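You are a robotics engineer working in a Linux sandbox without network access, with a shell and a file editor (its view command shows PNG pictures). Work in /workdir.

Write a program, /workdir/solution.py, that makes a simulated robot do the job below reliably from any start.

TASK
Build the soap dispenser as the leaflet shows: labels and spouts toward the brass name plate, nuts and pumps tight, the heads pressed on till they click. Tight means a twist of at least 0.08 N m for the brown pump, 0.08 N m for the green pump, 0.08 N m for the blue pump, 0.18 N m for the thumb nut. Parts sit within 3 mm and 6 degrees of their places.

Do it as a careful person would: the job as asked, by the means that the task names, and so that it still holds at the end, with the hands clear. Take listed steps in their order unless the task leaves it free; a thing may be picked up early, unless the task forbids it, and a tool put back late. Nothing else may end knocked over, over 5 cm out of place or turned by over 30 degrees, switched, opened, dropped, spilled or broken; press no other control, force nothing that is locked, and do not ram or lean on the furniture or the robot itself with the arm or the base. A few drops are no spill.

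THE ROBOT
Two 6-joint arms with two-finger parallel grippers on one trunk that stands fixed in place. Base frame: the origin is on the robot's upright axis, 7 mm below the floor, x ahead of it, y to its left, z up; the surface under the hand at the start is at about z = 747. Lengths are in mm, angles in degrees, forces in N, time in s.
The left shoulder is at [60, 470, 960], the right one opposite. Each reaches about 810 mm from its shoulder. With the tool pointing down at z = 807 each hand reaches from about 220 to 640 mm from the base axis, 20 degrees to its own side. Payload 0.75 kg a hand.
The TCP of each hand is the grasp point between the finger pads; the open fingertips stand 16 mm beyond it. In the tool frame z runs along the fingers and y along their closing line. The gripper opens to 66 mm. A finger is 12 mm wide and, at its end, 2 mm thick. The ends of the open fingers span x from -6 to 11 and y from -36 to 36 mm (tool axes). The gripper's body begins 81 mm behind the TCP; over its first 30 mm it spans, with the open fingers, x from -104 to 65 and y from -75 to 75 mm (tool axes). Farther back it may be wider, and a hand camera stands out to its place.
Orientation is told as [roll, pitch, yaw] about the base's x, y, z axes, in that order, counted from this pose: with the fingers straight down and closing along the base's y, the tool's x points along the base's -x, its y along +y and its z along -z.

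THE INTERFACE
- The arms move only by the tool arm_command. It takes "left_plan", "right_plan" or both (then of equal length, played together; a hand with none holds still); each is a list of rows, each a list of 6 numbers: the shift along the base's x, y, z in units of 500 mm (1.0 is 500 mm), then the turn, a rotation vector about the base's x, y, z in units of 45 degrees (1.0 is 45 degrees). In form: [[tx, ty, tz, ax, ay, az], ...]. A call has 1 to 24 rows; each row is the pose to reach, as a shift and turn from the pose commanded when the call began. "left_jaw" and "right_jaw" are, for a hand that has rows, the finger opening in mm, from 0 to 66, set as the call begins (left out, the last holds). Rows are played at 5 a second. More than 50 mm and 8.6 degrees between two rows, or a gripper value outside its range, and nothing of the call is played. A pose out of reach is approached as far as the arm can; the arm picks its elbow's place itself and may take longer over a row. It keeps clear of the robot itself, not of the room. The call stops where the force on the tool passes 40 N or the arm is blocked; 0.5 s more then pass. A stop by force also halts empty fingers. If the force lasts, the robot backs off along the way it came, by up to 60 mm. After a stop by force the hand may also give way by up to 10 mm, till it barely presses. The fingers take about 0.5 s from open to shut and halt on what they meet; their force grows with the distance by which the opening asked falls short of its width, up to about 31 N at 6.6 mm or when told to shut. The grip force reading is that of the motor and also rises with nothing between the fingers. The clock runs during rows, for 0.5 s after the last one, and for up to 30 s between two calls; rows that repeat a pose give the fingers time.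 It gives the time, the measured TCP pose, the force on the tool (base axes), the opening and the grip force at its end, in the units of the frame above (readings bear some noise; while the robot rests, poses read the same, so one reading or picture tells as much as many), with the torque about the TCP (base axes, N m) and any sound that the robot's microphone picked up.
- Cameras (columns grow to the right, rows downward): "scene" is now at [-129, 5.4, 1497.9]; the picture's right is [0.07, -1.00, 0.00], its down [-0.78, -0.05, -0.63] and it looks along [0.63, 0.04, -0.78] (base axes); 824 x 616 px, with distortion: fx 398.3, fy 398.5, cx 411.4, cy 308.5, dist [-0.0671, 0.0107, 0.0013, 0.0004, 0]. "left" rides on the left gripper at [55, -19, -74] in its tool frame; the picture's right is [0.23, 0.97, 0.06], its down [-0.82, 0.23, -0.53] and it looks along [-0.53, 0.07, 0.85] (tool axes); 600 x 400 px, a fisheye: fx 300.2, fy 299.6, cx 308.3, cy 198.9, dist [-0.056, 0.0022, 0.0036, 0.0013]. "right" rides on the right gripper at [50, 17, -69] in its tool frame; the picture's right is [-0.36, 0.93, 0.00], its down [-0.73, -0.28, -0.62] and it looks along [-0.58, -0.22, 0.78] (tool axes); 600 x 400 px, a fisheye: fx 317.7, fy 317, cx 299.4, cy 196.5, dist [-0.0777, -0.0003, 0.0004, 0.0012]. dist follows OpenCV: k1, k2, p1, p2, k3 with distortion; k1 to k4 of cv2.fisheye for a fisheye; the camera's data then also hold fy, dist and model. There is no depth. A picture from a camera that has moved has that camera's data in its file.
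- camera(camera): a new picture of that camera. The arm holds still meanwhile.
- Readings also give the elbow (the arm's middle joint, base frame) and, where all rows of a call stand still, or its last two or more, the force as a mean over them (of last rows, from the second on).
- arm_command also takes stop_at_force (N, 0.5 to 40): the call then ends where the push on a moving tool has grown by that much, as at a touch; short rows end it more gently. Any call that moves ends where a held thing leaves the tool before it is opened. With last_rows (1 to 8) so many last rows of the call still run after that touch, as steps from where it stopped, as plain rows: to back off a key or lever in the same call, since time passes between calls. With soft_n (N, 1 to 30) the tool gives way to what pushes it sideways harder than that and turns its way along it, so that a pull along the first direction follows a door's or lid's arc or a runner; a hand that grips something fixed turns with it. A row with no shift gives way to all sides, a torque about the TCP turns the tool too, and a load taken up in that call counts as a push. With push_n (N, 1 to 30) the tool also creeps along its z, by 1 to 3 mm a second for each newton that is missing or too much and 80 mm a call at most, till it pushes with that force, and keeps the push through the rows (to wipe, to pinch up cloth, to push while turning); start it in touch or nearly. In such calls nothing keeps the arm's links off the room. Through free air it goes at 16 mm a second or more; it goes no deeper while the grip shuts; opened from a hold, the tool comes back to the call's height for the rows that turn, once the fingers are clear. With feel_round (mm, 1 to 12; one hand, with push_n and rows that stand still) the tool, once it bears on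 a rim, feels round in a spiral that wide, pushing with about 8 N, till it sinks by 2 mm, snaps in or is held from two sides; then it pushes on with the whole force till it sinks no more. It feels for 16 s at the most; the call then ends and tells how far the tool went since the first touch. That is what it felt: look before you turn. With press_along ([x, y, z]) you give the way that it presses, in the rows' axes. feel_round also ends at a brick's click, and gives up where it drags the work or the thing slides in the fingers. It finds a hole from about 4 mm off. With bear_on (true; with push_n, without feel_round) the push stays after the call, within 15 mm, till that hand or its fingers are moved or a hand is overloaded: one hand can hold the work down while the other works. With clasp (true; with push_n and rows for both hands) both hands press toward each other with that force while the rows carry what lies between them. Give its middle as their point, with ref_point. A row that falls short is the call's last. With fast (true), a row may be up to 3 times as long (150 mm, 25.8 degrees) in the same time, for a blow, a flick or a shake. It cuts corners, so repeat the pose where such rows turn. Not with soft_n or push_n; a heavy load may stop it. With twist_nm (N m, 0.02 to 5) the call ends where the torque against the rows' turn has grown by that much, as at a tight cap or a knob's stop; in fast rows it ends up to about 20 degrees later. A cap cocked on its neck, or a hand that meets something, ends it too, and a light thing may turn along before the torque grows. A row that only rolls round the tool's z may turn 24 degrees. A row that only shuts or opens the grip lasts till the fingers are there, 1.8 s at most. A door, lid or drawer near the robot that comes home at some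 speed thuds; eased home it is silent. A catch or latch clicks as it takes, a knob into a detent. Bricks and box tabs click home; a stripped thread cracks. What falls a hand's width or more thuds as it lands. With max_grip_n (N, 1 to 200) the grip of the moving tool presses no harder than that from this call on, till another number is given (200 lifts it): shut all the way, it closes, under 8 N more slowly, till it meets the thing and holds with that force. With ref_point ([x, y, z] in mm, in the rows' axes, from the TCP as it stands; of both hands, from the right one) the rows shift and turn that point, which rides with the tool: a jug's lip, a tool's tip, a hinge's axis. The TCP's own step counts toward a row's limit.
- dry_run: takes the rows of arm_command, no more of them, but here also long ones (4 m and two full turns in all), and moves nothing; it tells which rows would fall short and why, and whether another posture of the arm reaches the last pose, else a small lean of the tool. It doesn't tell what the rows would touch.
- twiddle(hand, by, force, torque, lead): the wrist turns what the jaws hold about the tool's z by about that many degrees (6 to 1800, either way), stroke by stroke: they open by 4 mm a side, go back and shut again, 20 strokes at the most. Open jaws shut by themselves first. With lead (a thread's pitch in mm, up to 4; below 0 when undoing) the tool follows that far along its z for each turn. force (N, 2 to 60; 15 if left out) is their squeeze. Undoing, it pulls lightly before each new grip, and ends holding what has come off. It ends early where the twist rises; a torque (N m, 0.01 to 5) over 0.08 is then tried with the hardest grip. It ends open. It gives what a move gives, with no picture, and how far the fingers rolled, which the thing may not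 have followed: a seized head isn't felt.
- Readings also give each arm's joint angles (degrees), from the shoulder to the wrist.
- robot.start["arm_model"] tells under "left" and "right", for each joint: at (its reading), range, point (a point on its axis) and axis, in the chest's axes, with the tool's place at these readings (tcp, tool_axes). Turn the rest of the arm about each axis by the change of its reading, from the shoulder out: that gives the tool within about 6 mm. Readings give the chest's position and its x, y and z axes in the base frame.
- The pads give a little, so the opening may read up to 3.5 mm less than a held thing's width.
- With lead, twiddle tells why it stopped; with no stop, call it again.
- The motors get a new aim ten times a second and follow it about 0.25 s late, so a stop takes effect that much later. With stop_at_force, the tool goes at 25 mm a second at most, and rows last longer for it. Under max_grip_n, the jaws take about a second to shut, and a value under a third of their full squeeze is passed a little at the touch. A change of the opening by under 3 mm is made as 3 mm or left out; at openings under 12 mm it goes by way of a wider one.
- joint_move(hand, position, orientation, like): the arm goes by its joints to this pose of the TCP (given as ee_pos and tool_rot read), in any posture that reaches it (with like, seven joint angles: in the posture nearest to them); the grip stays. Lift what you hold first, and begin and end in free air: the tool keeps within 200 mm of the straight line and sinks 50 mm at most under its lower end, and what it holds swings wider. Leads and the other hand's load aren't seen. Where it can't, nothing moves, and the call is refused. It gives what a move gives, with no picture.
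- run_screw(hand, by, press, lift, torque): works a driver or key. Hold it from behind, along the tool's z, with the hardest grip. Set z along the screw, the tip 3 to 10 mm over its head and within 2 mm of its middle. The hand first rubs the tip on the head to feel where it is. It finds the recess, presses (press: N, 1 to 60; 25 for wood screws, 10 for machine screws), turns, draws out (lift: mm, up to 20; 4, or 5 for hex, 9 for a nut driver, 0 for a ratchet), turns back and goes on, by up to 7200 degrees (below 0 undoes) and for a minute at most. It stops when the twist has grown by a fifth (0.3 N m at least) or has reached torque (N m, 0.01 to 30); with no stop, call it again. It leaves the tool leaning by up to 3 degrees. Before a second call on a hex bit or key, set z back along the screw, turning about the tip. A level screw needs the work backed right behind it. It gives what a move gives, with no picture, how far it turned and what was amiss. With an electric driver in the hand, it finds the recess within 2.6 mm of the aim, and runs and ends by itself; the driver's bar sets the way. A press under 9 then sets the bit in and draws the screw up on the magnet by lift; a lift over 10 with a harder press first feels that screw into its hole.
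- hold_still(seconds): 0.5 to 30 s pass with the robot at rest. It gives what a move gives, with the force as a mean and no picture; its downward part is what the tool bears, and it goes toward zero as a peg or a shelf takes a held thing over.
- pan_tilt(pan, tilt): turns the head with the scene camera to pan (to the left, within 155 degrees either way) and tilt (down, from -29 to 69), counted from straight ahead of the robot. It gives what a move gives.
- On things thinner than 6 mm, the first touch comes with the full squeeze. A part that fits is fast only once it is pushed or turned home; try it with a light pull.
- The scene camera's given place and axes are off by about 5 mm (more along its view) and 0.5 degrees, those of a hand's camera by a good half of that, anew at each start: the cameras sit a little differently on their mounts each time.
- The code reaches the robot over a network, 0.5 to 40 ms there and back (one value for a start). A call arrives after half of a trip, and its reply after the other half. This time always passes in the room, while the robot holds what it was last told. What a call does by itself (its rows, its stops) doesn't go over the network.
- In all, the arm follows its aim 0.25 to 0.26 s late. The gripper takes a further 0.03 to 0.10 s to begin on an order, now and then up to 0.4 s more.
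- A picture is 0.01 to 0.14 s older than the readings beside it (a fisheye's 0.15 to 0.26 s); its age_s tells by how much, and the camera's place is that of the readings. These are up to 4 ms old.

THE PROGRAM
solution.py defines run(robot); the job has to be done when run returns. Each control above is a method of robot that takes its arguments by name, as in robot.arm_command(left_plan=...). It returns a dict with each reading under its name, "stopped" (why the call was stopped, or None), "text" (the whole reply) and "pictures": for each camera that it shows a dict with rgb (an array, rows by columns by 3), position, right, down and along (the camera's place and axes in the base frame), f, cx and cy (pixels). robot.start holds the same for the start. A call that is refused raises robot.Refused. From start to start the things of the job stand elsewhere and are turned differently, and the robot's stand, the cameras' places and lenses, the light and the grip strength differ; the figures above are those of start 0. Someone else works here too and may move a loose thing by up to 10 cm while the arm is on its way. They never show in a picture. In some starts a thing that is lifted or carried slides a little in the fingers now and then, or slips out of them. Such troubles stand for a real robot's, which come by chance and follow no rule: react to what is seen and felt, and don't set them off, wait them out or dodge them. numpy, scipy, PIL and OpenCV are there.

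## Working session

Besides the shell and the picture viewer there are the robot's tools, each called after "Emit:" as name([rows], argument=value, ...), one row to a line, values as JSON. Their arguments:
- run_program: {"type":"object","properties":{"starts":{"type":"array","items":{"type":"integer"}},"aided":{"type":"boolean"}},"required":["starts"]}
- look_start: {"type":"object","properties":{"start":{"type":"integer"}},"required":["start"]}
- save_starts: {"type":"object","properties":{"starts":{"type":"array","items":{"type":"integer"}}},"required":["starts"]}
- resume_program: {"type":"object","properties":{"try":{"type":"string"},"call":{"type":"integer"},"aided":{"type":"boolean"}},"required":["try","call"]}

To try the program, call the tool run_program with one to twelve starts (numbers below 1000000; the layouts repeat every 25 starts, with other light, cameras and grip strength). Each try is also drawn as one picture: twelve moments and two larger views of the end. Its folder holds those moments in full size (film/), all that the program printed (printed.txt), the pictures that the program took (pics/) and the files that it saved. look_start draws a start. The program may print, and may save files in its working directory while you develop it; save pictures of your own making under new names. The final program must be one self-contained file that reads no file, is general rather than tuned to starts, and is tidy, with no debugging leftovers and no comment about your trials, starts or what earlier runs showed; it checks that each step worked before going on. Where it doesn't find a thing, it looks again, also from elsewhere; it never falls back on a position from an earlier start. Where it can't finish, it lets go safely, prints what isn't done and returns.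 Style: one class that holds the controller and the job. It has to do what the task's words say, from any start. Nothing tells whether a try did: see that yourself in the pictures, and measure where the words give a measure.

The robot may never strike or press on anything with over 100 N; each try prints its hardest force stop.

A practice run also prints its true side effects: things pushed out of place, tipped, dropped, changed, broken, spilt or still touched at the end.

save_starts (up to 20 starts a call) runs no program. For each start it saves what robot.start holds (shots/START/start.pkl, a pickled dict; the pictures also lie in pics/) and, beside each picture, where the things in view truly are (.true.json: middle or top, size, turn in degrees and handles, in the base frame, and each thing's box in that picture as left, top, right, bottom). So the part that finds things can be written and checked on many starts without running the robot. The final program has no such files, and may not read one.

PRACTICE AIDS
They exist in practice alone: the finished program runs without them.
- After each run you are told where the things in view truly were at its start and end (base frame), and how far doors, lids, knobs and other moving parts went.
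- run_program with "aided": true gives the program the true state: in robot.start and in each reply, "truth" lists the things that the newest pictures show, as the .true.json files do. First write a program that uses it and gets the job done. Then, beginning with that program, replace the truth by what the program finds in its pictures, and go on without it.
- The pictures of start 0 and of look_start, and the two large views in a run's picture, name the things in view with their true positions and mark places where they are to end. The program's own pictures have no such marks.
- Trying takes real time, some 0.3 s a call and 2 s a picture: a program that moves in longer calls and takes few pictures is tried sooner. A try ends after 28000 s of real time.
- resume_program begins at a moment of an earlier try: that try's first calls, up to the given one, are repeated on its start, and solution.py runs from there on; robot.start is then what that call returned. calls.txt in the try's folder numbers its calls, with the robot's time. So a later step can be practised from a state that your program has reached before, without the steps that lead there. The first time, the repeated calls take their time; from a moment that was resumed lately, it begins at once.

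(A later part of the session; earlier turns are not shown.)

```bash
cd /workdir; cat src/70_handling.py src/65_finding.py
```

```text
    # Planning moves

    def footing(self, points):
        """The evidence that there is bare table under these points."""
        corner, size = self.cells[0, :2], self.cells[-1, :2] - self.cells[0, :2]
        row, column = np.moveaxis(np.clip(points[..., :2] - corner, 0, size) / CELL + 0.5, -1, 0)
        return self.bare.reshape(-1, int(size[1] / CELL) + 1)[row.astype(int), column.astype(int)]

    def effort(self, arm, tools):
        tilt = slant(-tools[..., :3, 2])
        return strain(self.solve(arm, tools)) + np.where(tilt > 76, np.inf, (tilt / 50) ** 2)

    def takings(self, arm, thing, grips, others):
        """Grips on a thing where the hand fits in, and their costs: the easiest and some more."""
        tools = self.pose(thing) @ np.array([grip.pose for grip in grips])
        costs = self.effort(arm, tools) + [grip.cost for grip in grips]
        jaws = np.array([grip.jaw for grip in grips]) * np.isfinite(costs)
        solids = np.r_[others, self.solids(thing)]
        for jaw in set(jaws) - {0}:
            room = self.room(arm, self.solve(arm, tools[jaws == jaw]), hand_balls(jaw), solids)
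            costs[jaws == jaw] += np.where(room < 0, np.inf, np.exp(-abs(room)))
        costs += self.random.uniform(0, 0.2, len(grips))
        usable = np.argsort(costs)[:np.isfinite(costs).sum()]
        usable = np.r_[usable[:40], self.random.permutation(usable[40:])[:40]]
        return [grips[index] for index in usable], costs[usable]

    def access(self, thing, others):
        """The cost of the easiest way to take a thing from among these solids."""
        best = np.inf
        for arm in self.arms:
            for grip, cost in zip(*self.takings(arm, thing, thing.grips, others)):
                way = cost + 1.5 < best and self.way(arm, thing, thing.pose, grip, others, 0)
                best = min(best, cost + way.risk) if way else best
        return best

    def way(self, arm, thing, pose, grip, others, rise):
        """The shifts that lead out from a grip on a thing at this pose, and their risk.

        With a rise, the thing is in the dispenser and the way leads that far straight up.
        """
        tool, balls = pose @ grip.pose, hand_balls(grip.jaw)
        solids = others if thing.hand else np.r_[others, placed(thing.shape.solids, pose)]
        if self.room(arm, self.solve(arm, tool[None]), balls, solids)[0] < 0:
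            return None
        flat = [unit(axis * (1, 1, 0)) for axis in (-tool[:3, 2], pose[:3, 2], -pose[:3, 2])]
        steps, ways = np.array([0, 0.12, 0.3, 0.5, 0.75, 1]), []
        for rank, out in enumerate([rise * Z] if rise else [70 * Z, -80 * tool[:3, 2]]
                                   + [size * axis for size in (70, 150) for axis in flat]):
            shifts = np.outer(steps, out)
            if rank > 1:
                shifts = shifts[[0, 1, 2, 3, 5, 5]] + np.outer((0, 12, 12, 12, 12, 60), Z)
            path = self.solve(arm, shift(shifts) @ tool)
            if headroom(path).min() < 0:
                continue
            room = self.room(arm, path, balls, solids[1:])
            if not rise:
                load = self.room(arm, path, hull(thing, invert(grip.pose)), others[1:])
                room = np.minimum(room, load + 6 * (steps < 0.2))
            if room.min() > 0 and room[-1] > 4:
                ways.append(Record(shifts=shifts, risk=rank / 5 + 3 * np.exp(-room / 3).max()))
                if room.min() > 4:
                    break
        return min(ways, key=lambda way: way.risk, default=None)

    def plan(self, thing, goals, grips, costs=0, rise=0, keep_off=()):
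        """The easiest move of a thing to one of the goals: an arm, a grip and both ways."""
        others, moves = self.obstacles(thing), []
        crowded = np.concatenate([others, *keep_off])
        for arm in [thing.hand] if thing.hand else self.arms:
            if thing.hand:
                usable = [altered(arm.grip, pose=invert(thing.pose))]
                taking, ways_in = 0, {0: Record(risk=0)}
            else:
                (usable, taking), ways_in = self.takings(arm, thing, grips, others), {}
            poses = np.reshape([grip.pose for grip in usable], (-1, 4, 4))
            totals = (taking + self.effort(arm, goals[:, None] @ poses)
                      + np.reshape(costs, (-1, 1)) + 0.2 * arm.parked)
            trials = np.zeros(len(goals))
            for row, column in zip(*np.unravel_index(np.argsort(totals, None), totals.shape)):
                total, grip = totals[row, column], usable[column]
                if trials.sum() > 200 or total + 0.3 >= min([move.cost for move in moves] + [np.inf]):
                    break
                if trials[row] > 3 + 400 / len(goals):
                    continue
                if column not in ways_in:
                    ways_in[column] = self.way(arm, thing, self.pose(thing), grip, others,
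                                               thing.mounted and thing.fitting.rise)
                way_in = ways_in[column]
                way_out = way_in and self.way(arm, thing, goals[row], grip, crowded, rise)
                trials[row] += 20 if way_out else bool(way_in)
                if way_out:
                    moves.append(Record(arm=arm, grip=grip, goal=goals[row], way_in=way_in,
                                        way_out=way_out, cost=total + way_in.risk + way_out.risk))
        return min(moves, key=lambda move: move.cost, default=None)

    def seats(self, thing):
        """The poses on the base where a part may go and no other one is."""
        taken = [other.seat[:3, 3] for other in self.parts if other.mounted and other is not thing]
        return np.concatenate([shift(place) @ thing.fitting.spins for place in thing.places
                               if all(length(spot - place) > 5 for spot in taken)])

    def free_spots(self, thing, rests, keep_off):
        """Resting poses on bare table, and how crowded each one is."""
        cells = self.cells[(self.bare > 0.3) & (self.cells[:, 0] < 620)
                           & (abs(self.cells[:, 1]) < 580)]
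        spots = (self.table.pose @ shift(self.random.choice(cells, 2500))
                 @ turn(Z, self.random.uniform(0, 360, 2500)) @ self.random.choice(rests, 2500))
        points = carry(spots, hull(thing, ROOM)[:, :3])
        fine = (self.footing(points).min(-1) > -0.3) & (points[..., 0].min(-1) > 225)
        solids = np.concatenate([self.obstacles(thing)[1:], *keep_off])
        room = clearance(solids, points[fine] * (1, 1, 0) + carry(self.table.pose, 6 * Z)).min(-1)
        room = np.minimum(room, clearance(solids, points[fine]).min(-1))
        return spots[fine][room > 20], 3 * np.exp(-room[room > 20] / 30)

    def plan_mount(self, thing):
        return self.plan(thing, self.site @ self.seats(thing),
                         [grip for grip in thing.grips if grip.final], rise=thing.fitting.rise)

    def onward(self, thing, poses, site):
        """Each arm's effort to mount a part from each of these poses, by its reach alone."""
        tools = np.array([grip.pose for grip in thing.grips if grip.final])
        seats, efforts = site @ self.seats(thing)[:, None] @ tools, []
        for arm in self.arms:
            mounting = np.maximum(*[self.effort(arm, shift(Z * height) @ seats)
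                                    for height in (0, thing.fitting.rise)]).min(0)
            best = np.argsort(mounting + self.random.uniform(0, 2, len(tools)))[:60]
            taking = self.effort(arm, poses[:, None] @ tools[best])
            efforts.append(np.min(taking + mounting[best], -1))
        return np.array(efforts)

    def plan_relay(self, thing, rests, waiting):
        """A move to a free spot away from the waiting things; if possible, one to mount from."""
        keep_off = self.reserved + [self.solids(other, 40) for other in waiting]
        spots, costs = self.free_spots(thing, rests, keep_off + [placed(STAND_PLACE, self.home)])
        costs += length(spots[:, :3, 3] - self.pose(thing)[:3, 3]) / 500
        costs += self.random.uniform(0, 0.5, len(costs))
        if not thing.fitting:
            return self.plan(thing, spots, thing.grips, costs, keep_off=keep_off)
        onward, moves = self.onward(thing, spots, self.site), []
        astray = 12 + length(spots[:, :2, 3] - (330, 0)) / 40
        for _ in range(8):
            move = self.plan(thing, spots, thing.grips, costs + np.minimum(onward.min(0), astray),
                             keep_off=keep_off)
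            if not move:
                break
            if self.plan_mount(altered(thing, pose=move.goal, hand=None, mounted=False)):
                return move
            moves.append(move)
            spacing = length(spots[:, :3, 3] - move.goal[:3, 3])
            costs += 2 * (spacing < 50)
            onward[onward[:, spacing < 1].min(1).argmin()] += 2
        return moves[self.random.integers(len(moves))] if moves else None

    # Picking up and putting down

    def confirm(self, arm, thing, planned):
        """Looks whether a thing still is where a move was planned for."""
        self.look(arm)
        if not thing.trust or max(departure(thing, self.pose(thing), planned)) > 15:
            raise RuntimeError(f"the {thing.name} isn't where it was")

    def shut(self, arm, thing):
        self.jaw(arm, 0)
        if abs(self.opening(arm) + 1 - arm.grip.width) > 4:
            raise RuntimeError(f"the grip missed the {thing.name}")

    def grasp(self, thing, move):
        """Closes a hand on a thing, and tells the thing's pose in it."""
        arm, grip, shifts, planned = move.arm, move.grip, move.way_in.shifts, self.pose(thing)
        self.note("move", thing, arm, move.cost, move.goal[:3, 3], grip.width,
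                  slant(-(planned @ grip.pose)[:3, 2]), shifts[-1])
        arm.grip = grip
        self.travel(arm, self.solve(arm, shift(shifts[-1]) @ planned @ grip.pose), grip.jaw)
        self.confirm(arm, thing, planned)
        path = self.solve(arm, shift(shifts) @ self.pose(thing) @ grip.pose)
        if self.room(arm, path, self.balls(arm), self.obstacles(thing)[1:]).min() < -4:
            raise RuntimeError(f"something has come in the way to the {thing.name}")
        if length(shifts[-1] * (1, 1, 0)) > 60:
            self.swing(arm, through([arm.joints, path[-2]]))
        self.settle(arm, shift(shifts[2]) @ self.pose(thing) @ grip.pose, 2)
        self.confirm(arm, thing, planned)
        self.settle(arm, self.pose(thing) @ grip.pose, 1.0, 8)
        held = invert(self.tool(arm)) @ self.pose(thing)
        self.shut(arm, thing)
        self.note("gripped", thing, self.opening(arm), gap(held, invert(grip.pose)))
        return shift(-Y * carry(held @ grip.pose, 11 * Z)) @ held

    def pick(self, thing, move):
        arm, held = move.arm, self.grasp(thing, move)
        self.assume(thing, held, (0.8, 0.3, 0.8, 0.7, 1, 0.7), hand=arm)
        arm.load, arm.sighted, start = thing, None, self.tool(arm)
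        for offset in move.way_in.shifts[[1, -2, -1]]:
            self.glide(arm, shift(offset) @ start, 12)
        self.look(arm)

    def holding(self, arm, pose):
        """The tool pose that brings the arm's load to this pose."""
        return pose @ invert(arm.load.pose)

    def release(self, arm, pose, sigma, under):
        thing, arm.load = arm.load, None
        thing.upset = 0
        self.assume(thing, pose, sigma, under=under)
        self.let_go(arm)

    def let_go(self, arm):
        self.jaw(arm, arm.grip.jaw)
        self.retreat(arm)
        self.look(arm)

    def relay(self, thing, move):
        """Carries a thing to another place on the table."""
        arm, shifts = move.arm, move.way_out.shifts
        if not thing.hand:
            self.pick(thing, move)
        self.travel(arm, self.solve(arm, self.holding(arm, shift(shifts[-1]) @ move.goal)))
        self.look(arm)
        self.settle(arm, self.holding(arm, shift(shifts[1]) @ move.goal), 2)
        self.play(arm, self.line(arm, self.holding(arm, shift(-Z) @ move.goal), 3))
        self.release(arm, move.goal, (3, 3, 0.3, 0.2, 0.2, 5), self.table)

    def set_aside(self, thing, *waiting):
        """Moves a thing to a free spot. A neighbour that keeps the hand off it goes first.

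        What can't be set down in its usual stance is laid on its side, or let go a bit higher.
        """
        for attempt in range(7):
            rests = thing.rests[:1 + (attempt > 2)]
            if thing.hand:
                rests = shift(2.5 * attempt * Z) @ rests
            else:
                self.find(thing)
            blocker = not thing.hand and len(waiting) < 2 and self.blocker(thing, waiting)
            if blocker:
                self.set_aside(blocker, thing, *waiting)
            elif move := self.plan_relay(thing, rests, waiting):
                self.displaced |= thing is self.stand
                return self.relay(thing, move)
        raise RuntimeError(f"the {thing.name} can't be moved")

    def loose_parts(self):
        return [part for part in self.parts if not (part.mounted or part.hand or part is self.bar)]

    def distance(self, thing, solids):
        return clearance(solids, hull(thing, self.pose(thing))[:, :3]).min()

    def blocker(self, thing, waiting):
        """The neighbour that keeps the hands off a thing, if there is one."""
        others = sorted(without(self.loose_parts() + [self.stand], (thing, *waiting)),
                        key=lambda other: self.distance(thing, self.solids(other)))[:5]
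        cost = min(self.access(thing, self.obstacles(thing)), 15)
        for gone in [[other] for other in others] + [others[:count] for count in range(2, 6)]:
            if cost > 3.5 and gone and self.access(thing, self.obstacles(thing, *gone)) < cost - 2.5:
                return gone[-1]
        return None

    def restore_stand(self):
        """Puts the pump stand back if it had to give way."""
        for _ in range(3):
            if not self.displaced:
                return
            self.find(self.stand)
            move = self.plan(self.stand, self.home[None], self.stand.grips)
            if move:
                self.relay(self.stand, move)
            self.displaced = length(gap(self.stand.pose, self.home)) > 20
        raise RuntimeError("the pump stand isn't back in its place")

    # Finding things

    def inspect(self, points, normals, weights, arm=None, distance=(200, 340), choices=40):
        """Looks from where a hand's camera best sees these points of a surface."""
        count, solids, options = 600, self.obstacles(), []
        astray = any(not thing.trust for thing in (self.base, self.stand, *self.bottles))
        lowest = self.table.pose[2, 3] + max(self.ceiling, 150 * astray)
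        for arm in [arm] if arm else self.arms:
            targets = self.random.choice(points, count, p=weights / weights.sum())
            lean, tilt, spin = self.random.uniform((-35, -15, -150), (35, 70, 150), (count, 3)).T
            poses = (turn(Z, heading(targets - arm.shoulder[:3, 3])) @ turn(X, lean)
                     @ turn(Y, -tilt) @ DOWN @ turn(Z, spin))
            eyes = poses @ arm.camera.pose @ shift(Z * self.random.uniform(*distance, (count, 1)))
            poses = shift(targets - eyes[:, :3, 3]) @ poses
            path, balls = self.solve(arm, poses), self.balls(arm)
            fine = (headroom(path) > 8) & (poses[:, 2, 3] > lowest)
            path, poses = path[fine][:choices], poses[fine][:choices]
            if not len(path):
                continue
            for joints, pose, room in zip(path, poses, self.room(arm, path, balls, solids)):
                arm.view.pose = pose @ arm.camera.pose
                screens = np.r_[solids, placed(arm.fingers.shape.solids, pose)]
                gain = weights @ sight(arm.view, screens, points, normals) * (room > 30)
                effort = 1 + length(joints - arm.joints) / 600 + 0.3 * arm.parked
                options.append(Record(arm=arm, joints=joints, worth=gain / effort))
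        best = max(options, key=lambda option: option.worth, default=None)
        if best and best.worth > 0:
            self.travel(best.arm, best.joints)
            self.look(best.arm)

    def overview(self):
        for arm in self.arms:
            if not arm.parked:
                self.park(arm)
        self.look()

    def scan(self, weights, arm=None, choices=40):
        """Looks at the table where it hasn't been seen well."""
        weights = weights * (self.unseen + 1e-3) * (self.bare > -0.3) + 1e-9
        chosen = self.random.choice(len(weights), 500, p=weights / weights.sum())
        points = carry(self.table.pose, self.cells[chosen] + 10 * Z)
        self.inspect(points, Z, np.ones(len(points)), arm, choices=choices)

    def survey(self):
        """Finds everything, and teaches the filter each arm's errors from a few postures."""
        self.call("pan_tilt", pan=0, tilt=52)
        self.overview()
        for arm in self.arms:
            for _ in range(6):
                points = np.array([thing.pose[:3, 3] + 40 * Z for thing in self.known()
                                   if thing.trust] + [(400, 0, 800)])
                self.inspect(points, Z, np.exp(-length(points - arm.shoulder[:3, 3]) / 300), arm,
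                             (240, 380), choices=4)
                self.ceiling -= 8
        for thing in self.things[1:]:
            self.find(thing)
        self.ceiling, self.home = 70, self.stand.pose
        self.fixtures = np.r_[self.fixtures, placed(BAR_REST, self.bar.pose)]

    def examine(self, thing, paints=range(BLUE + 1)):
        """Takes a close look at a thing, or at its faces with these paints."""
        skin = moved(thing.shape, self.pose(thing)).skin
        skin = thinned(shape(skin=[skin[np.isin(skin[:, 7], paints)]]), 150).skin
        size = length(np.ptp(skin[:, :3], axis=0))
        self.inspect(skin[:, :3] + 2 * skin[:, 3:6], skin[:, 3:6], skin[:, 6],
                     distance=(130 + size / 2, 280 + size / 2))

    def find(self, thing):
        """Looks for a thing till it is beyond doubt: where it was, then ever farther off and
        in ever stranger stances."""
        if thing.found and not thing.trust:
            self.unseen[:] = 1
        for attempt in range(24):
            if thing.trust > SURE - attempt / 200:
                break
            thing.upset = max(thing.upset, min(attempt // (2 if thing.found else 8), 2))
            if thing.trust and attempt % 3 < 2:
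                self.examine(thing)
            elif attempt % 6 == 2:
                self.overview()
            else:
                centre = thing.pose[:2, 3] if thing.found else (420, 0)
                radius = 100 + 40 * attempt if thing.found else 600
                self.scan(np.exp(-(length(self.cells[:, :2] - centre) / radius) ** 2))
        else:
            raise LookupError(f"the {thing.name} is nowhere to be seen")
        if thing.round and abs(thing.pose[2, 2]) < 0.9:
            thing.pose = thing.pose @ turn(Z, heading(-thing.pose[2]))

    def read_mark(self, thing):
        """Looks at the side where the label or plate should be, till that is beyond doubt."""
        for attempt in range(8):
            self.find(thing)
            if slant(thing.pose[:3, 2]) > 30:
                return
            if thing.votes[0] - thing.votes[1:].max(initial=0 if attempt < 3 else -np.inf) > 100:
                return
            self.examine(thing, MARKS)
        raise LookupError(f"the front of the {thing.name} can't be made out")
```

```bash
cd /workdir; cat src/40_hand.py src/50_state.py src/60_moving.py
```

```text
# The hand as balls (centre and radius) for collisions, and the ways to grip each part

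FINGER_BALLS = np.array([(x, 1.2 + 0.27 * depth, 16 - depth, 1.9 + 0.19 * depth)
                         for depth in (2, 6, 11, 18, 26, 36)
                         for x in (-2 - 0.15 * depth, 3, 8.5)]
                        + [(x, 19, z, 16) for x in (-12, 14) for z in (-40, -60)])
PALM_BALLS = np.array([(x, y, -96, 21) for x in (-15, 6) for y in range(-60, 61, 20)]
                      + [(52, y, -80, 22) for y in (-18, 0, 18)]
                      + [(x, y, -114, 31) for x in (-55, -98) for y in (-9, 9)]
                      + [(0, 0, z, 46) for z in (-130, -165, -200)])
TILTS, ROUND = np.arange(-153, 154, 9), np.arange(0, 360, 10)
STEEP, UPRIGHT = TILTS[abs(TILTS) < 60], TILTS[abs(TILTS) < 40]


def hand_balls(opening):
    balls = FINGER_BALLS + (0, opening / 2, 0, 0)
    return np.r_[balls, balls * (1, -1, 1, 1), PALM_BALLS]


def hull(thing, pose):
    """Balls on the edges of a thing at this pose."""
    points = carry(pose, thinned(thing.shape, 60).edges[:, :3])
    return np.c_[points, np.full(len(points), 3)]


def clearance(solids, points):
    """The distance of each point from the nearest solid."""
    flat = np.c_[points.reshape(-1, 3), np.ones(points.size // 3)].T.astype(np.float32)
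    planes = np.swapaxes(solids, 0, 1).astype(np.float32)
    return reduce(np.maximum, (side @ flat for side in planes)).min(0).reshape(points.shape[:-1])


def strain(joints):
    """How awkward a posture is; endless beyond the joints' limits."""
    nearness = np.exp(np.minimum(np.maximum(LOWEST - joints, joints - HIGHEST), 0) / 7)
    cost = nearness.sum(-1) + (joints[..., 3] / 100) ** 2 + (joints[..., 5] / 400) ** 2
    return np.where(headroom(joints) < 0, np.inf, cost)


def grips(width, yaws, tilts, z, x=(0,), y=(0,), cost=0, leans=(0,), play=14, final=False):
    """Tool poses that pinch a thing at these places. Only final grips are used to mount it."""
    table = grid(x, y, z, yaws, leans, tilts)
    poses = (shift(table[:, :3]) @ turn(Z, table[:, 3]) @ turn(X, table[:, 4])
             @ turn(Y, table[:, 5]) @ DOWN @ shift((-3.5 * any(tilts), 0, -11)))
    return [Record(pose=pose, width=width, jaw=min(width + play, 66), final=final,
                   cost=cost + (row[2] != z[0]) / 4) for pose, row in zip(poses, table)]


def across(limit, middle=0):
    """The yaws within a limit of the middle one, or of its opposite."""
    return ROUND[abs((ROUND - middle + 90) % 180 - 90) <= limit]


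GRIPS = dict(
    stand=grips(48, across(0), STEEP, [104])
    + grips(11, across(0, 90), STEEP, [50, 40], (-89, 89), (-17, 17), 1),
    base=grips(12, across(0, 90), STEEP, [28], (-31, 31), (-6, 6))
    + grips(14, across(0), STEEP, [28], (-6, 6), (-32, 32)) + grips(14, ROUND, STEEP, [66], POSTS),
    bottle=grips(46, across(0), UPRIGHT, [77], final=True)
    + grips(46, ROUND[::9], TILTS, [77]) + grips(21, ROUND, STEEP, [110]),
    bar=grips(40, across(0), UPRIGHT, [2.5, 6], final=True)
    + grips(40, across(0), UPRIGHT[::2], [4], (0, -20, 20), cost=3, leans=(-12, -6, 6, 12),
            play=8, final=True)
    + grips(40, across(0), STEEP, [6], (0, -30, 30)),
    nut=grips(26, ROUND, UPRIGHT, [8], final=True) + grips(26, ROUND, TILTS, [8, 11]),
    pump=grips(32, across(20), (-70, -60, -50, -40, 40, 50, 60, 70), [9], final=True)
    + grips(32, across(20), TILTS, [9]) + grips(8, across(40), TILTS, [31], cost=3),
    head=grips(25, across(30, 90), UPRIGHT, [9], final=True)
    + grips(25, across(50, 90), TILTS, [10, 13]))


# How each thing can rest, the usual way first, and the turns that only its mark gives away
RESTS = dict(stand=turn(X, (0, 101)), bottle=turn(Y, (0, 90)), pump=turn(Y, [90]),
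             nut=turn(Y, (0, 90)), head=turn(Y, (0, 90, 90, 180)) @ turn(Z, (0, 14, 166, 0)))
TWINS = dict(base=turn(Z, (0, 180)), bottle=turn(Z, ROUND[::9]))


def grounded(body, poses):
    """The poses raised or lowered till the body just touches the ground."""
    return shift(-Z * carry(poses, body.skin[:, :3]).min(-2)) @ poses


def departure(thing, pose, other):
    """The distance and the angle between two poses of a thing. A round one's spin is no matter."""
    step = gap(invert(other) @ pose, ROOM)
    return length(step[:3]), slant(other[:3, :3].T @ pose[:3, 2]) if thing.round else length(step[3:])


def fitting(gates, rise, yaws, rest, slip, depth=6.5, pitch=0, torque=0):
    """How a part goes in.

    It comes down from its rise and is let go at its rest, both counted from its seat. On the
    way it passes gates, each given by the height at which it meets a rim, the sideways
    tolerance there, and the level of the part's point that has to be on the axis. It is sunk
    into each by the depth. The slip is how far the part may have strayed from its grip.
    """
    return Record(gates=[Record(entry=entry, tolerance=tolerance, tip=shift(Z * tip), depth=depth)
                         for entry, tolerance, tip in gates],
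                  rise=rise, spins=turn(Z, yaws), rest=rest, slip=slip, pitch=pitch, torque=torque)


FITTINGS = dict(
    bottle=fitting([(23.5, 0.8, 0)], 135, [0], 0, 12),
    bar=fitting([(26.5, 0.8, 0), (14.5, 0.7, 0)], 50, [0, 180], 0, 12),
    nut=fitting([(8.5, 0.7, 0)], 50, ROUND[::3], 6.8, 4.5, 4.5, pitch=1, torque=0.18),
    pump=fitting([(112, 2.5, -98), (28, 1.2, -14), (14, 1, 0)], 135, ROUND, 6, 10,
                 pitch=3, torque=0.08),
    head=fitting([(10.5, 0.6, 0)], 55, [0], 0, 5, 4))


COLOURS = dict(brown=BROWN, green=GREEN, blue=BLUE)
SLACK = np.array([0.8, 0.8, 0.8, 0.15, 0.15, 0.15])
JOLT = np.array([0.5, 0.5, 0, 0, 0, 0.2])
CELL, STROKE, GYRATION = 15, 158, 81
SURE, GOOD_FIT, POOR_FIT = 0.6, 0.5, 0.3


class Dispenser:
    """The controller and the job."""

    def __init__(self, robot):
        self.robot, self.reading = robot, robot.start
        self.random = np.random.default_rng(0)
        self.covariance, self.frames, self.things = np.zeros((0, 0)), [], []
        self.table = self.add_frame(shift(Z * 741), (0, 0, 10, 0, 0, 0))
        self.scene = self.add_frame(ROOM, (5, 5, 8, 0.5, 0.5, 0.5), tint=None)
        self.arms = [self.add_arm(name) for name in ("left", "right")]
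        top = self.arms[0].shoulder[2, 3] - 127
        self.deck = block((-400, -620, 500), (178, 620, top), BLACK).solids
        self.fixtures = np.concatenate([self.deck] + [
            placed(rod(0, -130, 20, 95, BLACK).solids, arm.shoulder) for arm in self.arms])
        self.cells = grid(range(185, 800, CELL), range(-690, 640, CELL), [0])
        self.unseen, self.bare = np.ones(len(self.cells)), np.zeros(len(self.cells))
        self.ceiling, self.reserved, self.clicks = 210, [], 0
        self.site, self.home, self.displaced = None, None, False
        self.leaflet = self.add_thing("leaflet", make_leaflet(), LABEL)
        self.base = self.add_thing("base", make_base(), SLATE)
        self.stand = self.add_thing("pump stand", make_stand(), WOOD)
        self.bar = self.add_thing("lock bar", make_bar(), PALE, [(0, 0, 107.5)])
        self.bottles, self.pumps, self.heads = (
            [self.add_thing(f"{colour} {kind}", make(paint), paint, [(x, 0, level)])
             for (colour, paint), x in zip(COLOURS.items(), POCKETS)]
            for kind, make, level in (("bottle", make_bottle, 12), ("pump", make_pump, 120),
                                      ("head", make_head, 146)))
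        self.nuts = [self.add_thing(f"{name} nut", make_nut(), BRASS, grid(POSTS, [0], [113.5]))
                     for name in ("first", "second")]
        self.parts = self.bottles + [self.bar] + self.nuts + self.pumps + self.heads
        for bottle, pump, head in zip(self.bottles, self.pumps, self.heads):
            pump.support, head.support = bottle, pump

    # What is known, and how well

    def add_slot(self, sigma):
        slot = len(self.covariance) + np.arange(6)
        self.covariance = np.pad(self.covariance, (0, 6))
        self.covariance[slot, slot] = np.square(sigma)
        return slot

    def add_frame(self, pose, sigma, **more):
        self.frames.append(Record(pose=pose, slot=self.add_slot(sigma), **more))
        return self.frames[-1]

    def add_arm(self, name):
        shoulder = shift(np.add(self.reading["chest position"],
                                self.reading["arm_model"][name]["point"][1]))
        view = make_view(self.reading["pictures"][name])
        mount = invert(self.read_tool(name)) @ view.pose
        arm = Record(name=name, shoulder=shoulder, lag=np.zeros(6), load=None, parked=False,
                     grip=None, haven=None, view=view, stiction=np.ones(6), bias=np.zeros(6),
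                     slot=self.add_slot((1, 0.7, 0.8, 2.5, 2.5, 2.5)),
                     root=self.add_frame(shoulder, (5, 5, 2.5, 0.3, 0.3, 0)),
                     slack=self.add_frame(ROOM, SLACK),
                     camera=self.add_frame(mount, (2.5, 2.5, 3, 0.35, 0.35, 0.35), tint=None))
        arm.joints = inverse(invert(shoulder) @ self.read_tool(name))
        arm.fingers = self.add_frame(ROOM, np.zeros(6), name=name, paint=BLACK, hand=arm,
                                     mounted=False, fitting=None, grips=None)
        return arm

    def add_thing(self, name, body, paint, places=()):
        kind = name.split()[-1]
        twins = TWINS.get(kind, ROOM[None])
        self.things.append(self.add_frame(
            ROOM, np.zeros(6), name=name, kind=kind, shape=body, paint=paint, places=places,
            rests=grounded(body, RESTS.get(kind, ROOM[None])), twins=twins,
            votes=np.zeros(len(twins)), round=kind in ("nut", "pump"), grips=GRIPS.get(kind),
            fitting=FITTINGS.get(kind), support=None, seat=shift(-100 * Z), found=False, upset=0, hand=None,
            mounted=False, fast=False, done=False, fit=0, trust=0))
        return self.things[-1]

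    def read_tool(self, name):
        pose = shift(self.reading[f"{name}_ee_pos"])
        angles = self.reading[f"{name}_tool_rot"]
        pose[:3, :3] = Rotation.from_euler("xyz", angles, degrees=True).as_matrix()
        return pose @ DOWN

    def opening(self, arm):
        return self.reading[f"{arm.name}_opening"]

    def tool(self, arm):
        """Where the tool truly is."""
        return arm.root.pose @ forward(arm.joints + arm.bias)[2] @ arm.slack.pose

    def parent(self, thing):
        """The frame that holds a thing's pose: a tool, the base or the room."""
        return self.tool(thing.hand) if thing.hand else self.base.pose if thing.mounted else ROOM

    def pose(self, thing):
        return self.parent(thing) @ thing.pose

    def solids(self, thing, grow=0.0):
        return placed(thing.shape.solids, self.pose(thing), grow)

    def known(self):
        return [thing for thing in self.things if thing.found]

    def loosen(self, frame, sigma):
        self.covariance[frame.slot, frame.slot] += np.square(sigma)

    def freedom(self, thing):
        """How far a thing may well have moved unseen, within what holds it."""
        if thing.hand:
            return np.array([4, 0, 4, 0, 6, 0]) * bool(thing.grips)
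        if thing.mounted:
            return np.array([0.5, 0.5, 1, 0, 0, 2 * (not thing.round)])
        tipped = 3 * bool(thing.upset)
        return np.array([2.5, 2.5, tipped, tipped, tipped, 3])

    def assume(self, thing, pose, sigma, hand=None, under=None):
        """Starts the estimate of a thing afresh: in a hand, on the table or on the base."""
        thing.pose, thing.hand, thing.found, thing.mounted = pose, hand, True, under is self.base
        link = np.eye(len(self.covariance))
        link[thing.slot] = 0
        if under is self.table:
            link[np.ix_(thing.slot, under.slot)] = leverage(ROOM, under.pose, pose[:3, 3])
        self.covariance = link @ self.covariance @ link.T
        self.loosen(thing, sigma)

    def correct(self, step):
        for frame in self.frames:
            frame.pose = nudge(frame.pose, step[frame.slot])
        for arm in self.arms:
            arm.bias = arm.bias + step[arm.slot]

    def call(self, control, **arguments):
        """Runs a control. An arm's small unmodelled errors change as it travels."""
        self.reading = getattr(self.robot, control)(**arguments)
        self.clicks += any(word in str(self.reading.get("heard")) for word in ("snap", "click"))
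        for arm in self.arms:
            joints = inverse(invert(arm.shoulder) @ self.read_tool(arm.name))
            kept = np.exp(-length(joints - arm.joints) / 60 - 0.03)
            arm.joints, slot = joints, arm.slack.slot
            arm.slack.pose = nudge(ROOM, gap(arm.slack.pose, ROOM) * kept)
            self.covariance[slot] *= kept
            self.covariance[:, slot] *= kept
            self.loosen(arm.slack, SLACK * np.sqrt(1 - kept ** 2))
        return self.reading


    # Moving. Paths are lists of joint angles as the arm reads them.

    def solve(self, arm, poses):
        return inverse(invert(arm.root.pose) @ poses @ invert(arm.slack.pose)) - arm.bias

    def obstacles(self, *but):
        """The solids of the room and of the things in it. The table's top comes first."""
        return np.concatenate([placed(TABLE_TOP, self.table.pose), self.fixtures]
                              + [self.solids(thing) for thing in without(self.known(), but)
                                 if not thing.hand])

    def balls(self, arm, jaw=0):
        """The balls of a hand and its load."""
        load = hull(arm.load, arm.load.pose) if arm.load else np.zeros((0, 4))
        return np.r_[hand_balls(max(jaw, self.opening(arm))), load]

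    def room(self, arm, path, balls, solids):
        """The free distance round the forearm and the hand's balls, at each posture."""
        elbow, wrist, tool = forward(path + arm.bias)
        forearm = carry(arm.root.pose, np.linspace(wrist, elbow, 5, axis=-2))
        points = np.concatenate([carry(arm.root.pose @ tool, balls[:, :3]), forearm], -2)
        return np.min(clearance(solids, points) - np.r_[balls[:, 3], [40] * 5], -1)

    def band(self, arm, joints):
        return friction(joints)[0] * arm.stiction

    def play(self, arm, path, jaw=None, force=None, **options):
        """Runs a path and tells whether it was stopped.

        The rows aim past each joint's dead band, and past its give under the force.
        """
        start, lag, plan = commanded(arm.joints, arm.lag), arm.lag, [np.zeros(6)]
        for before, joints in zip([arm.joints, *path], path):
            band = self.band(arm, joints)
            moves = abs(joints - before) > 0.02
            lag = np.where(moves, np.sign(joints - before) * band, np.clip(lag, -band, band))
            if force is not None:
                lag = GIVE * np.degrees(force @ jacobian(joints)[:3]) / 1000
            step = gap(commanded(joints, lag), start)
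            count = int(max(length((step - plan[-1]).reshape(2, 3)) / (47, 8.1))) + 1
            plan += list(np.linspace(plan[-1], step, count + 1)[1:])
        if jaw is not None:
            options[f"{arm.name}_jaw"] = float(jaw)
        return self.send(arm, plan[1:], path[-1] + lag, **options)

    def send(self, arm, steps, aim, **options):
        """Plays steps from the commanded pose, which end with the joints aimed at these angles."""
        plan = np.array([*steps[:23], steps[:24][-1]]) / np.repeat([500, 45], 3)
        reply = self.call("arm_command", **{f"{arm.name}_plan": plan.tolist()}, **options)
        stopped = bool(reply["stopped"]) or "out of reach" in reply["text"] or len(steps) > 24
        arm.lag = -friction(arm.joints)[1] * bool(reply["stopped"]) if stopped else aim - arm.joints
        return stopped

    def roll(self, arm, angle, pace=23, pitch=0, **options):
        """Turns the wrist alone to an angle, following a thread. Tells whether it was stopped."""
        start, by = commanded(arm.joints, arm.lag), angle - arm.joints[5] - arm.lag[5]
        step = np.r_[start[:3, 2] * pitch / 360, start[:3, 2]] * by
        aim = inverse(nudge(start, step)) - friction(arm.joints)[1]
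        steps = np.linspace(0 * step, step, int(abs(by) / pace) + 2)[1:]
        return self.send(arm, steps, aim, **options)

    def swing(self, arm, path, jaw=None):
        """Runs a path through free air. What the joints fall short shows their friction."""
        before = arm.lag / self.band(arm, arm.joints)
        if self.play(arm, path, jaw):
            raise RuntimeError(f"the {arm.name} arm was stopped: {self.reading['stopped']}")
        band, short = self.band(arm, arm.joints), path[-1] - arm.joints
        change = (arm.lag - short) / band - np.clip(before, -1, 1)
        if length(path[-1] - path[0]) < 15 and abs(before[1]) < 1.5:
            learnt = 0.5 * short * change / (change ** 2 + 1) / np.maximum(band, 0.5)
            arm.stiction = np.clip(arm.stiction * np.exp(np.clip(learnt, -0.2, 0.2)), 0.6, 2.2)
        arm.lag = np.clip(arm.lag, -band, band)

    def stay(self, arm, rows=1, **options):
        """Holds the commanded pose, while the fingers or a push do their work."""
        options[f"{arm.name}_plan"] = [[0.0] * 6] * rows
        return self.call("arm_command", **options)

    def jaw(self, arm, opening, **options):
        self.stay(arm, 3, **{f"{arm.name}_jaw": float(opening)}, **options)

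    def push(self, arm, joints, force):
        self.play(arm, [joints] * 3, force=-Z * force)

    def line(self, arm, goal, pace=20):
        """A straight path to a tool pose, with so many mm to a row."""
        step = gap(goal, self.tool(arm))
        count = int(np.clip(max(length(step[:3]) / pace, length(step[3:]) / 5) + 1, 1, 20))
        path = self.solve(arm, nudge(self.tool(arm), np.linspace(0 * step, step, count + 1)[1:]))
        if headroom(path).min() < -8:
            raise RuntimeError(f"the {arm.name} hand can't reach its goal")
        return path

    def glide(self, arm, goal, pace=20):
        self.swing(arm, self.line(arm, goal, pace))

    def trim(self, arm, goal, tip=ROOM):
        """Corrects a small sideways miss of a point of the tool without the sticky shoulder."""
        joints, weights = arm.joints + arm.bias, np.array([1, 1, 0.2, 0.7, 0.7, 1.5])
        here = self.tool(arm) @ tip
        rates = leverage(arm.root.pose, forward(joints)[2], here[:3, 3]) @ jacobian(joints)
        rates = rates * weights[:, None] * (1, 0, 1, 1, 1, 1)
        step = np.linalg.solve(rates.T @ rates + 0.3 * np.eye(6),
                               rates.T @ (gap(goal @ tip, here) * weights))
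        self.swing(arm, [arm.joints + step * (abs(step) > 0.02)])

    def settle(self, arm, goal, tolerance=1.0, pace=20):
        """Brings the tool to a pose in free air, creeping up on it against the friction."""
        for _ in range(6):
            miss = gap(goal, self.tool(arm))
            if abs(miss[2]) > 1 + tolerance or length(miss) > 5:
                self.glide(arm, goal, pace)
            elif max(length(miss[:2]), length(miss[3:])) > tolerance:
                self.trim(arm, goal)
            else:
                break

    def route(self, arm, goal, jaw):
        """A path to a posture that keeps the arm and its load clear of everything."""
        balls, solids, ends = self.balls(arm, jaw), self.obstacles(), np.array([arm.joints, goal])
        spare, best, found = self.room(arm, ends, balls, solids), None, 0
        for attempt in range(300):
            raising = self.random.uniform(0, min(4 * attempt, 40), (2, 1))
            vias = ends + raising * (0, -1, 0.3, 0, 0.7, 0)
            vias += self.random.normal(0, min(attempt / 6, 15), (2, 6)) * (0.5, 0, 1, 0.5, 0.7, 1)
            path = through(np.r_[ends[:1], np.clip(vias, LOWEST, HIGHEST), ends[1:]])
            places = forward(path)[2][:, :3, 3]
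            needed = np.min(spare[:, None] - 2 + length(places - places[[0, -1], None]) / 5, 0)
            lack = np.max(np.minimum(needed, 35) - self.room(arm, path, balls, solids))
            cost = len(path) + 10 * max(lack, 0)
            if not best or cost < best.cost:
                best = Record(path=path[1:], cost=cost, lack=lack)
            found += lack <= 0
            if found > 3 or (found and not attempt):
                break
        if best.lack > 8:
            raise RuntimeError(f"no free way for the {arm.name} hand")
        return best.path

    def travel(self, arm, goal, jaw=None):
        """Takes an arm to a posture, after parking the other one."""
        for other in self.arms:
            if other is not arm and not other.parked:
                self.park(other)
        arm.parked = False
        self.follow_route(arm, goal, jaw)

    def follow_route(self, arm, goal, jaw):
        path, arm.haven = self.route(arm, goal, jaw or 0), None
        for piece in np.array_split(path, len(path) // 17 + 1):
            self.swing(arm, piece, jaw)
        arm.haven = self.tool(arm)[:3, 3]

    def retreat(self, arm):
        """Takes a hand straight back to where its last travel ended."""
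        tool = self.tool(arm)
        if arm.haven is not None and length(arm.haven - tool[:3, 3]) > 10:
            self.glide(arm, shift(arm.haven - tool[:3, 3]) @ tool, 12)

    def park(self, arm):
        side = np.sign(arm.shoulder[1, 3])
        self.follow_route(arm, inverse(shift((200, 50 * side, 100)) @ DOWN), None)
        arm.parked = True
```

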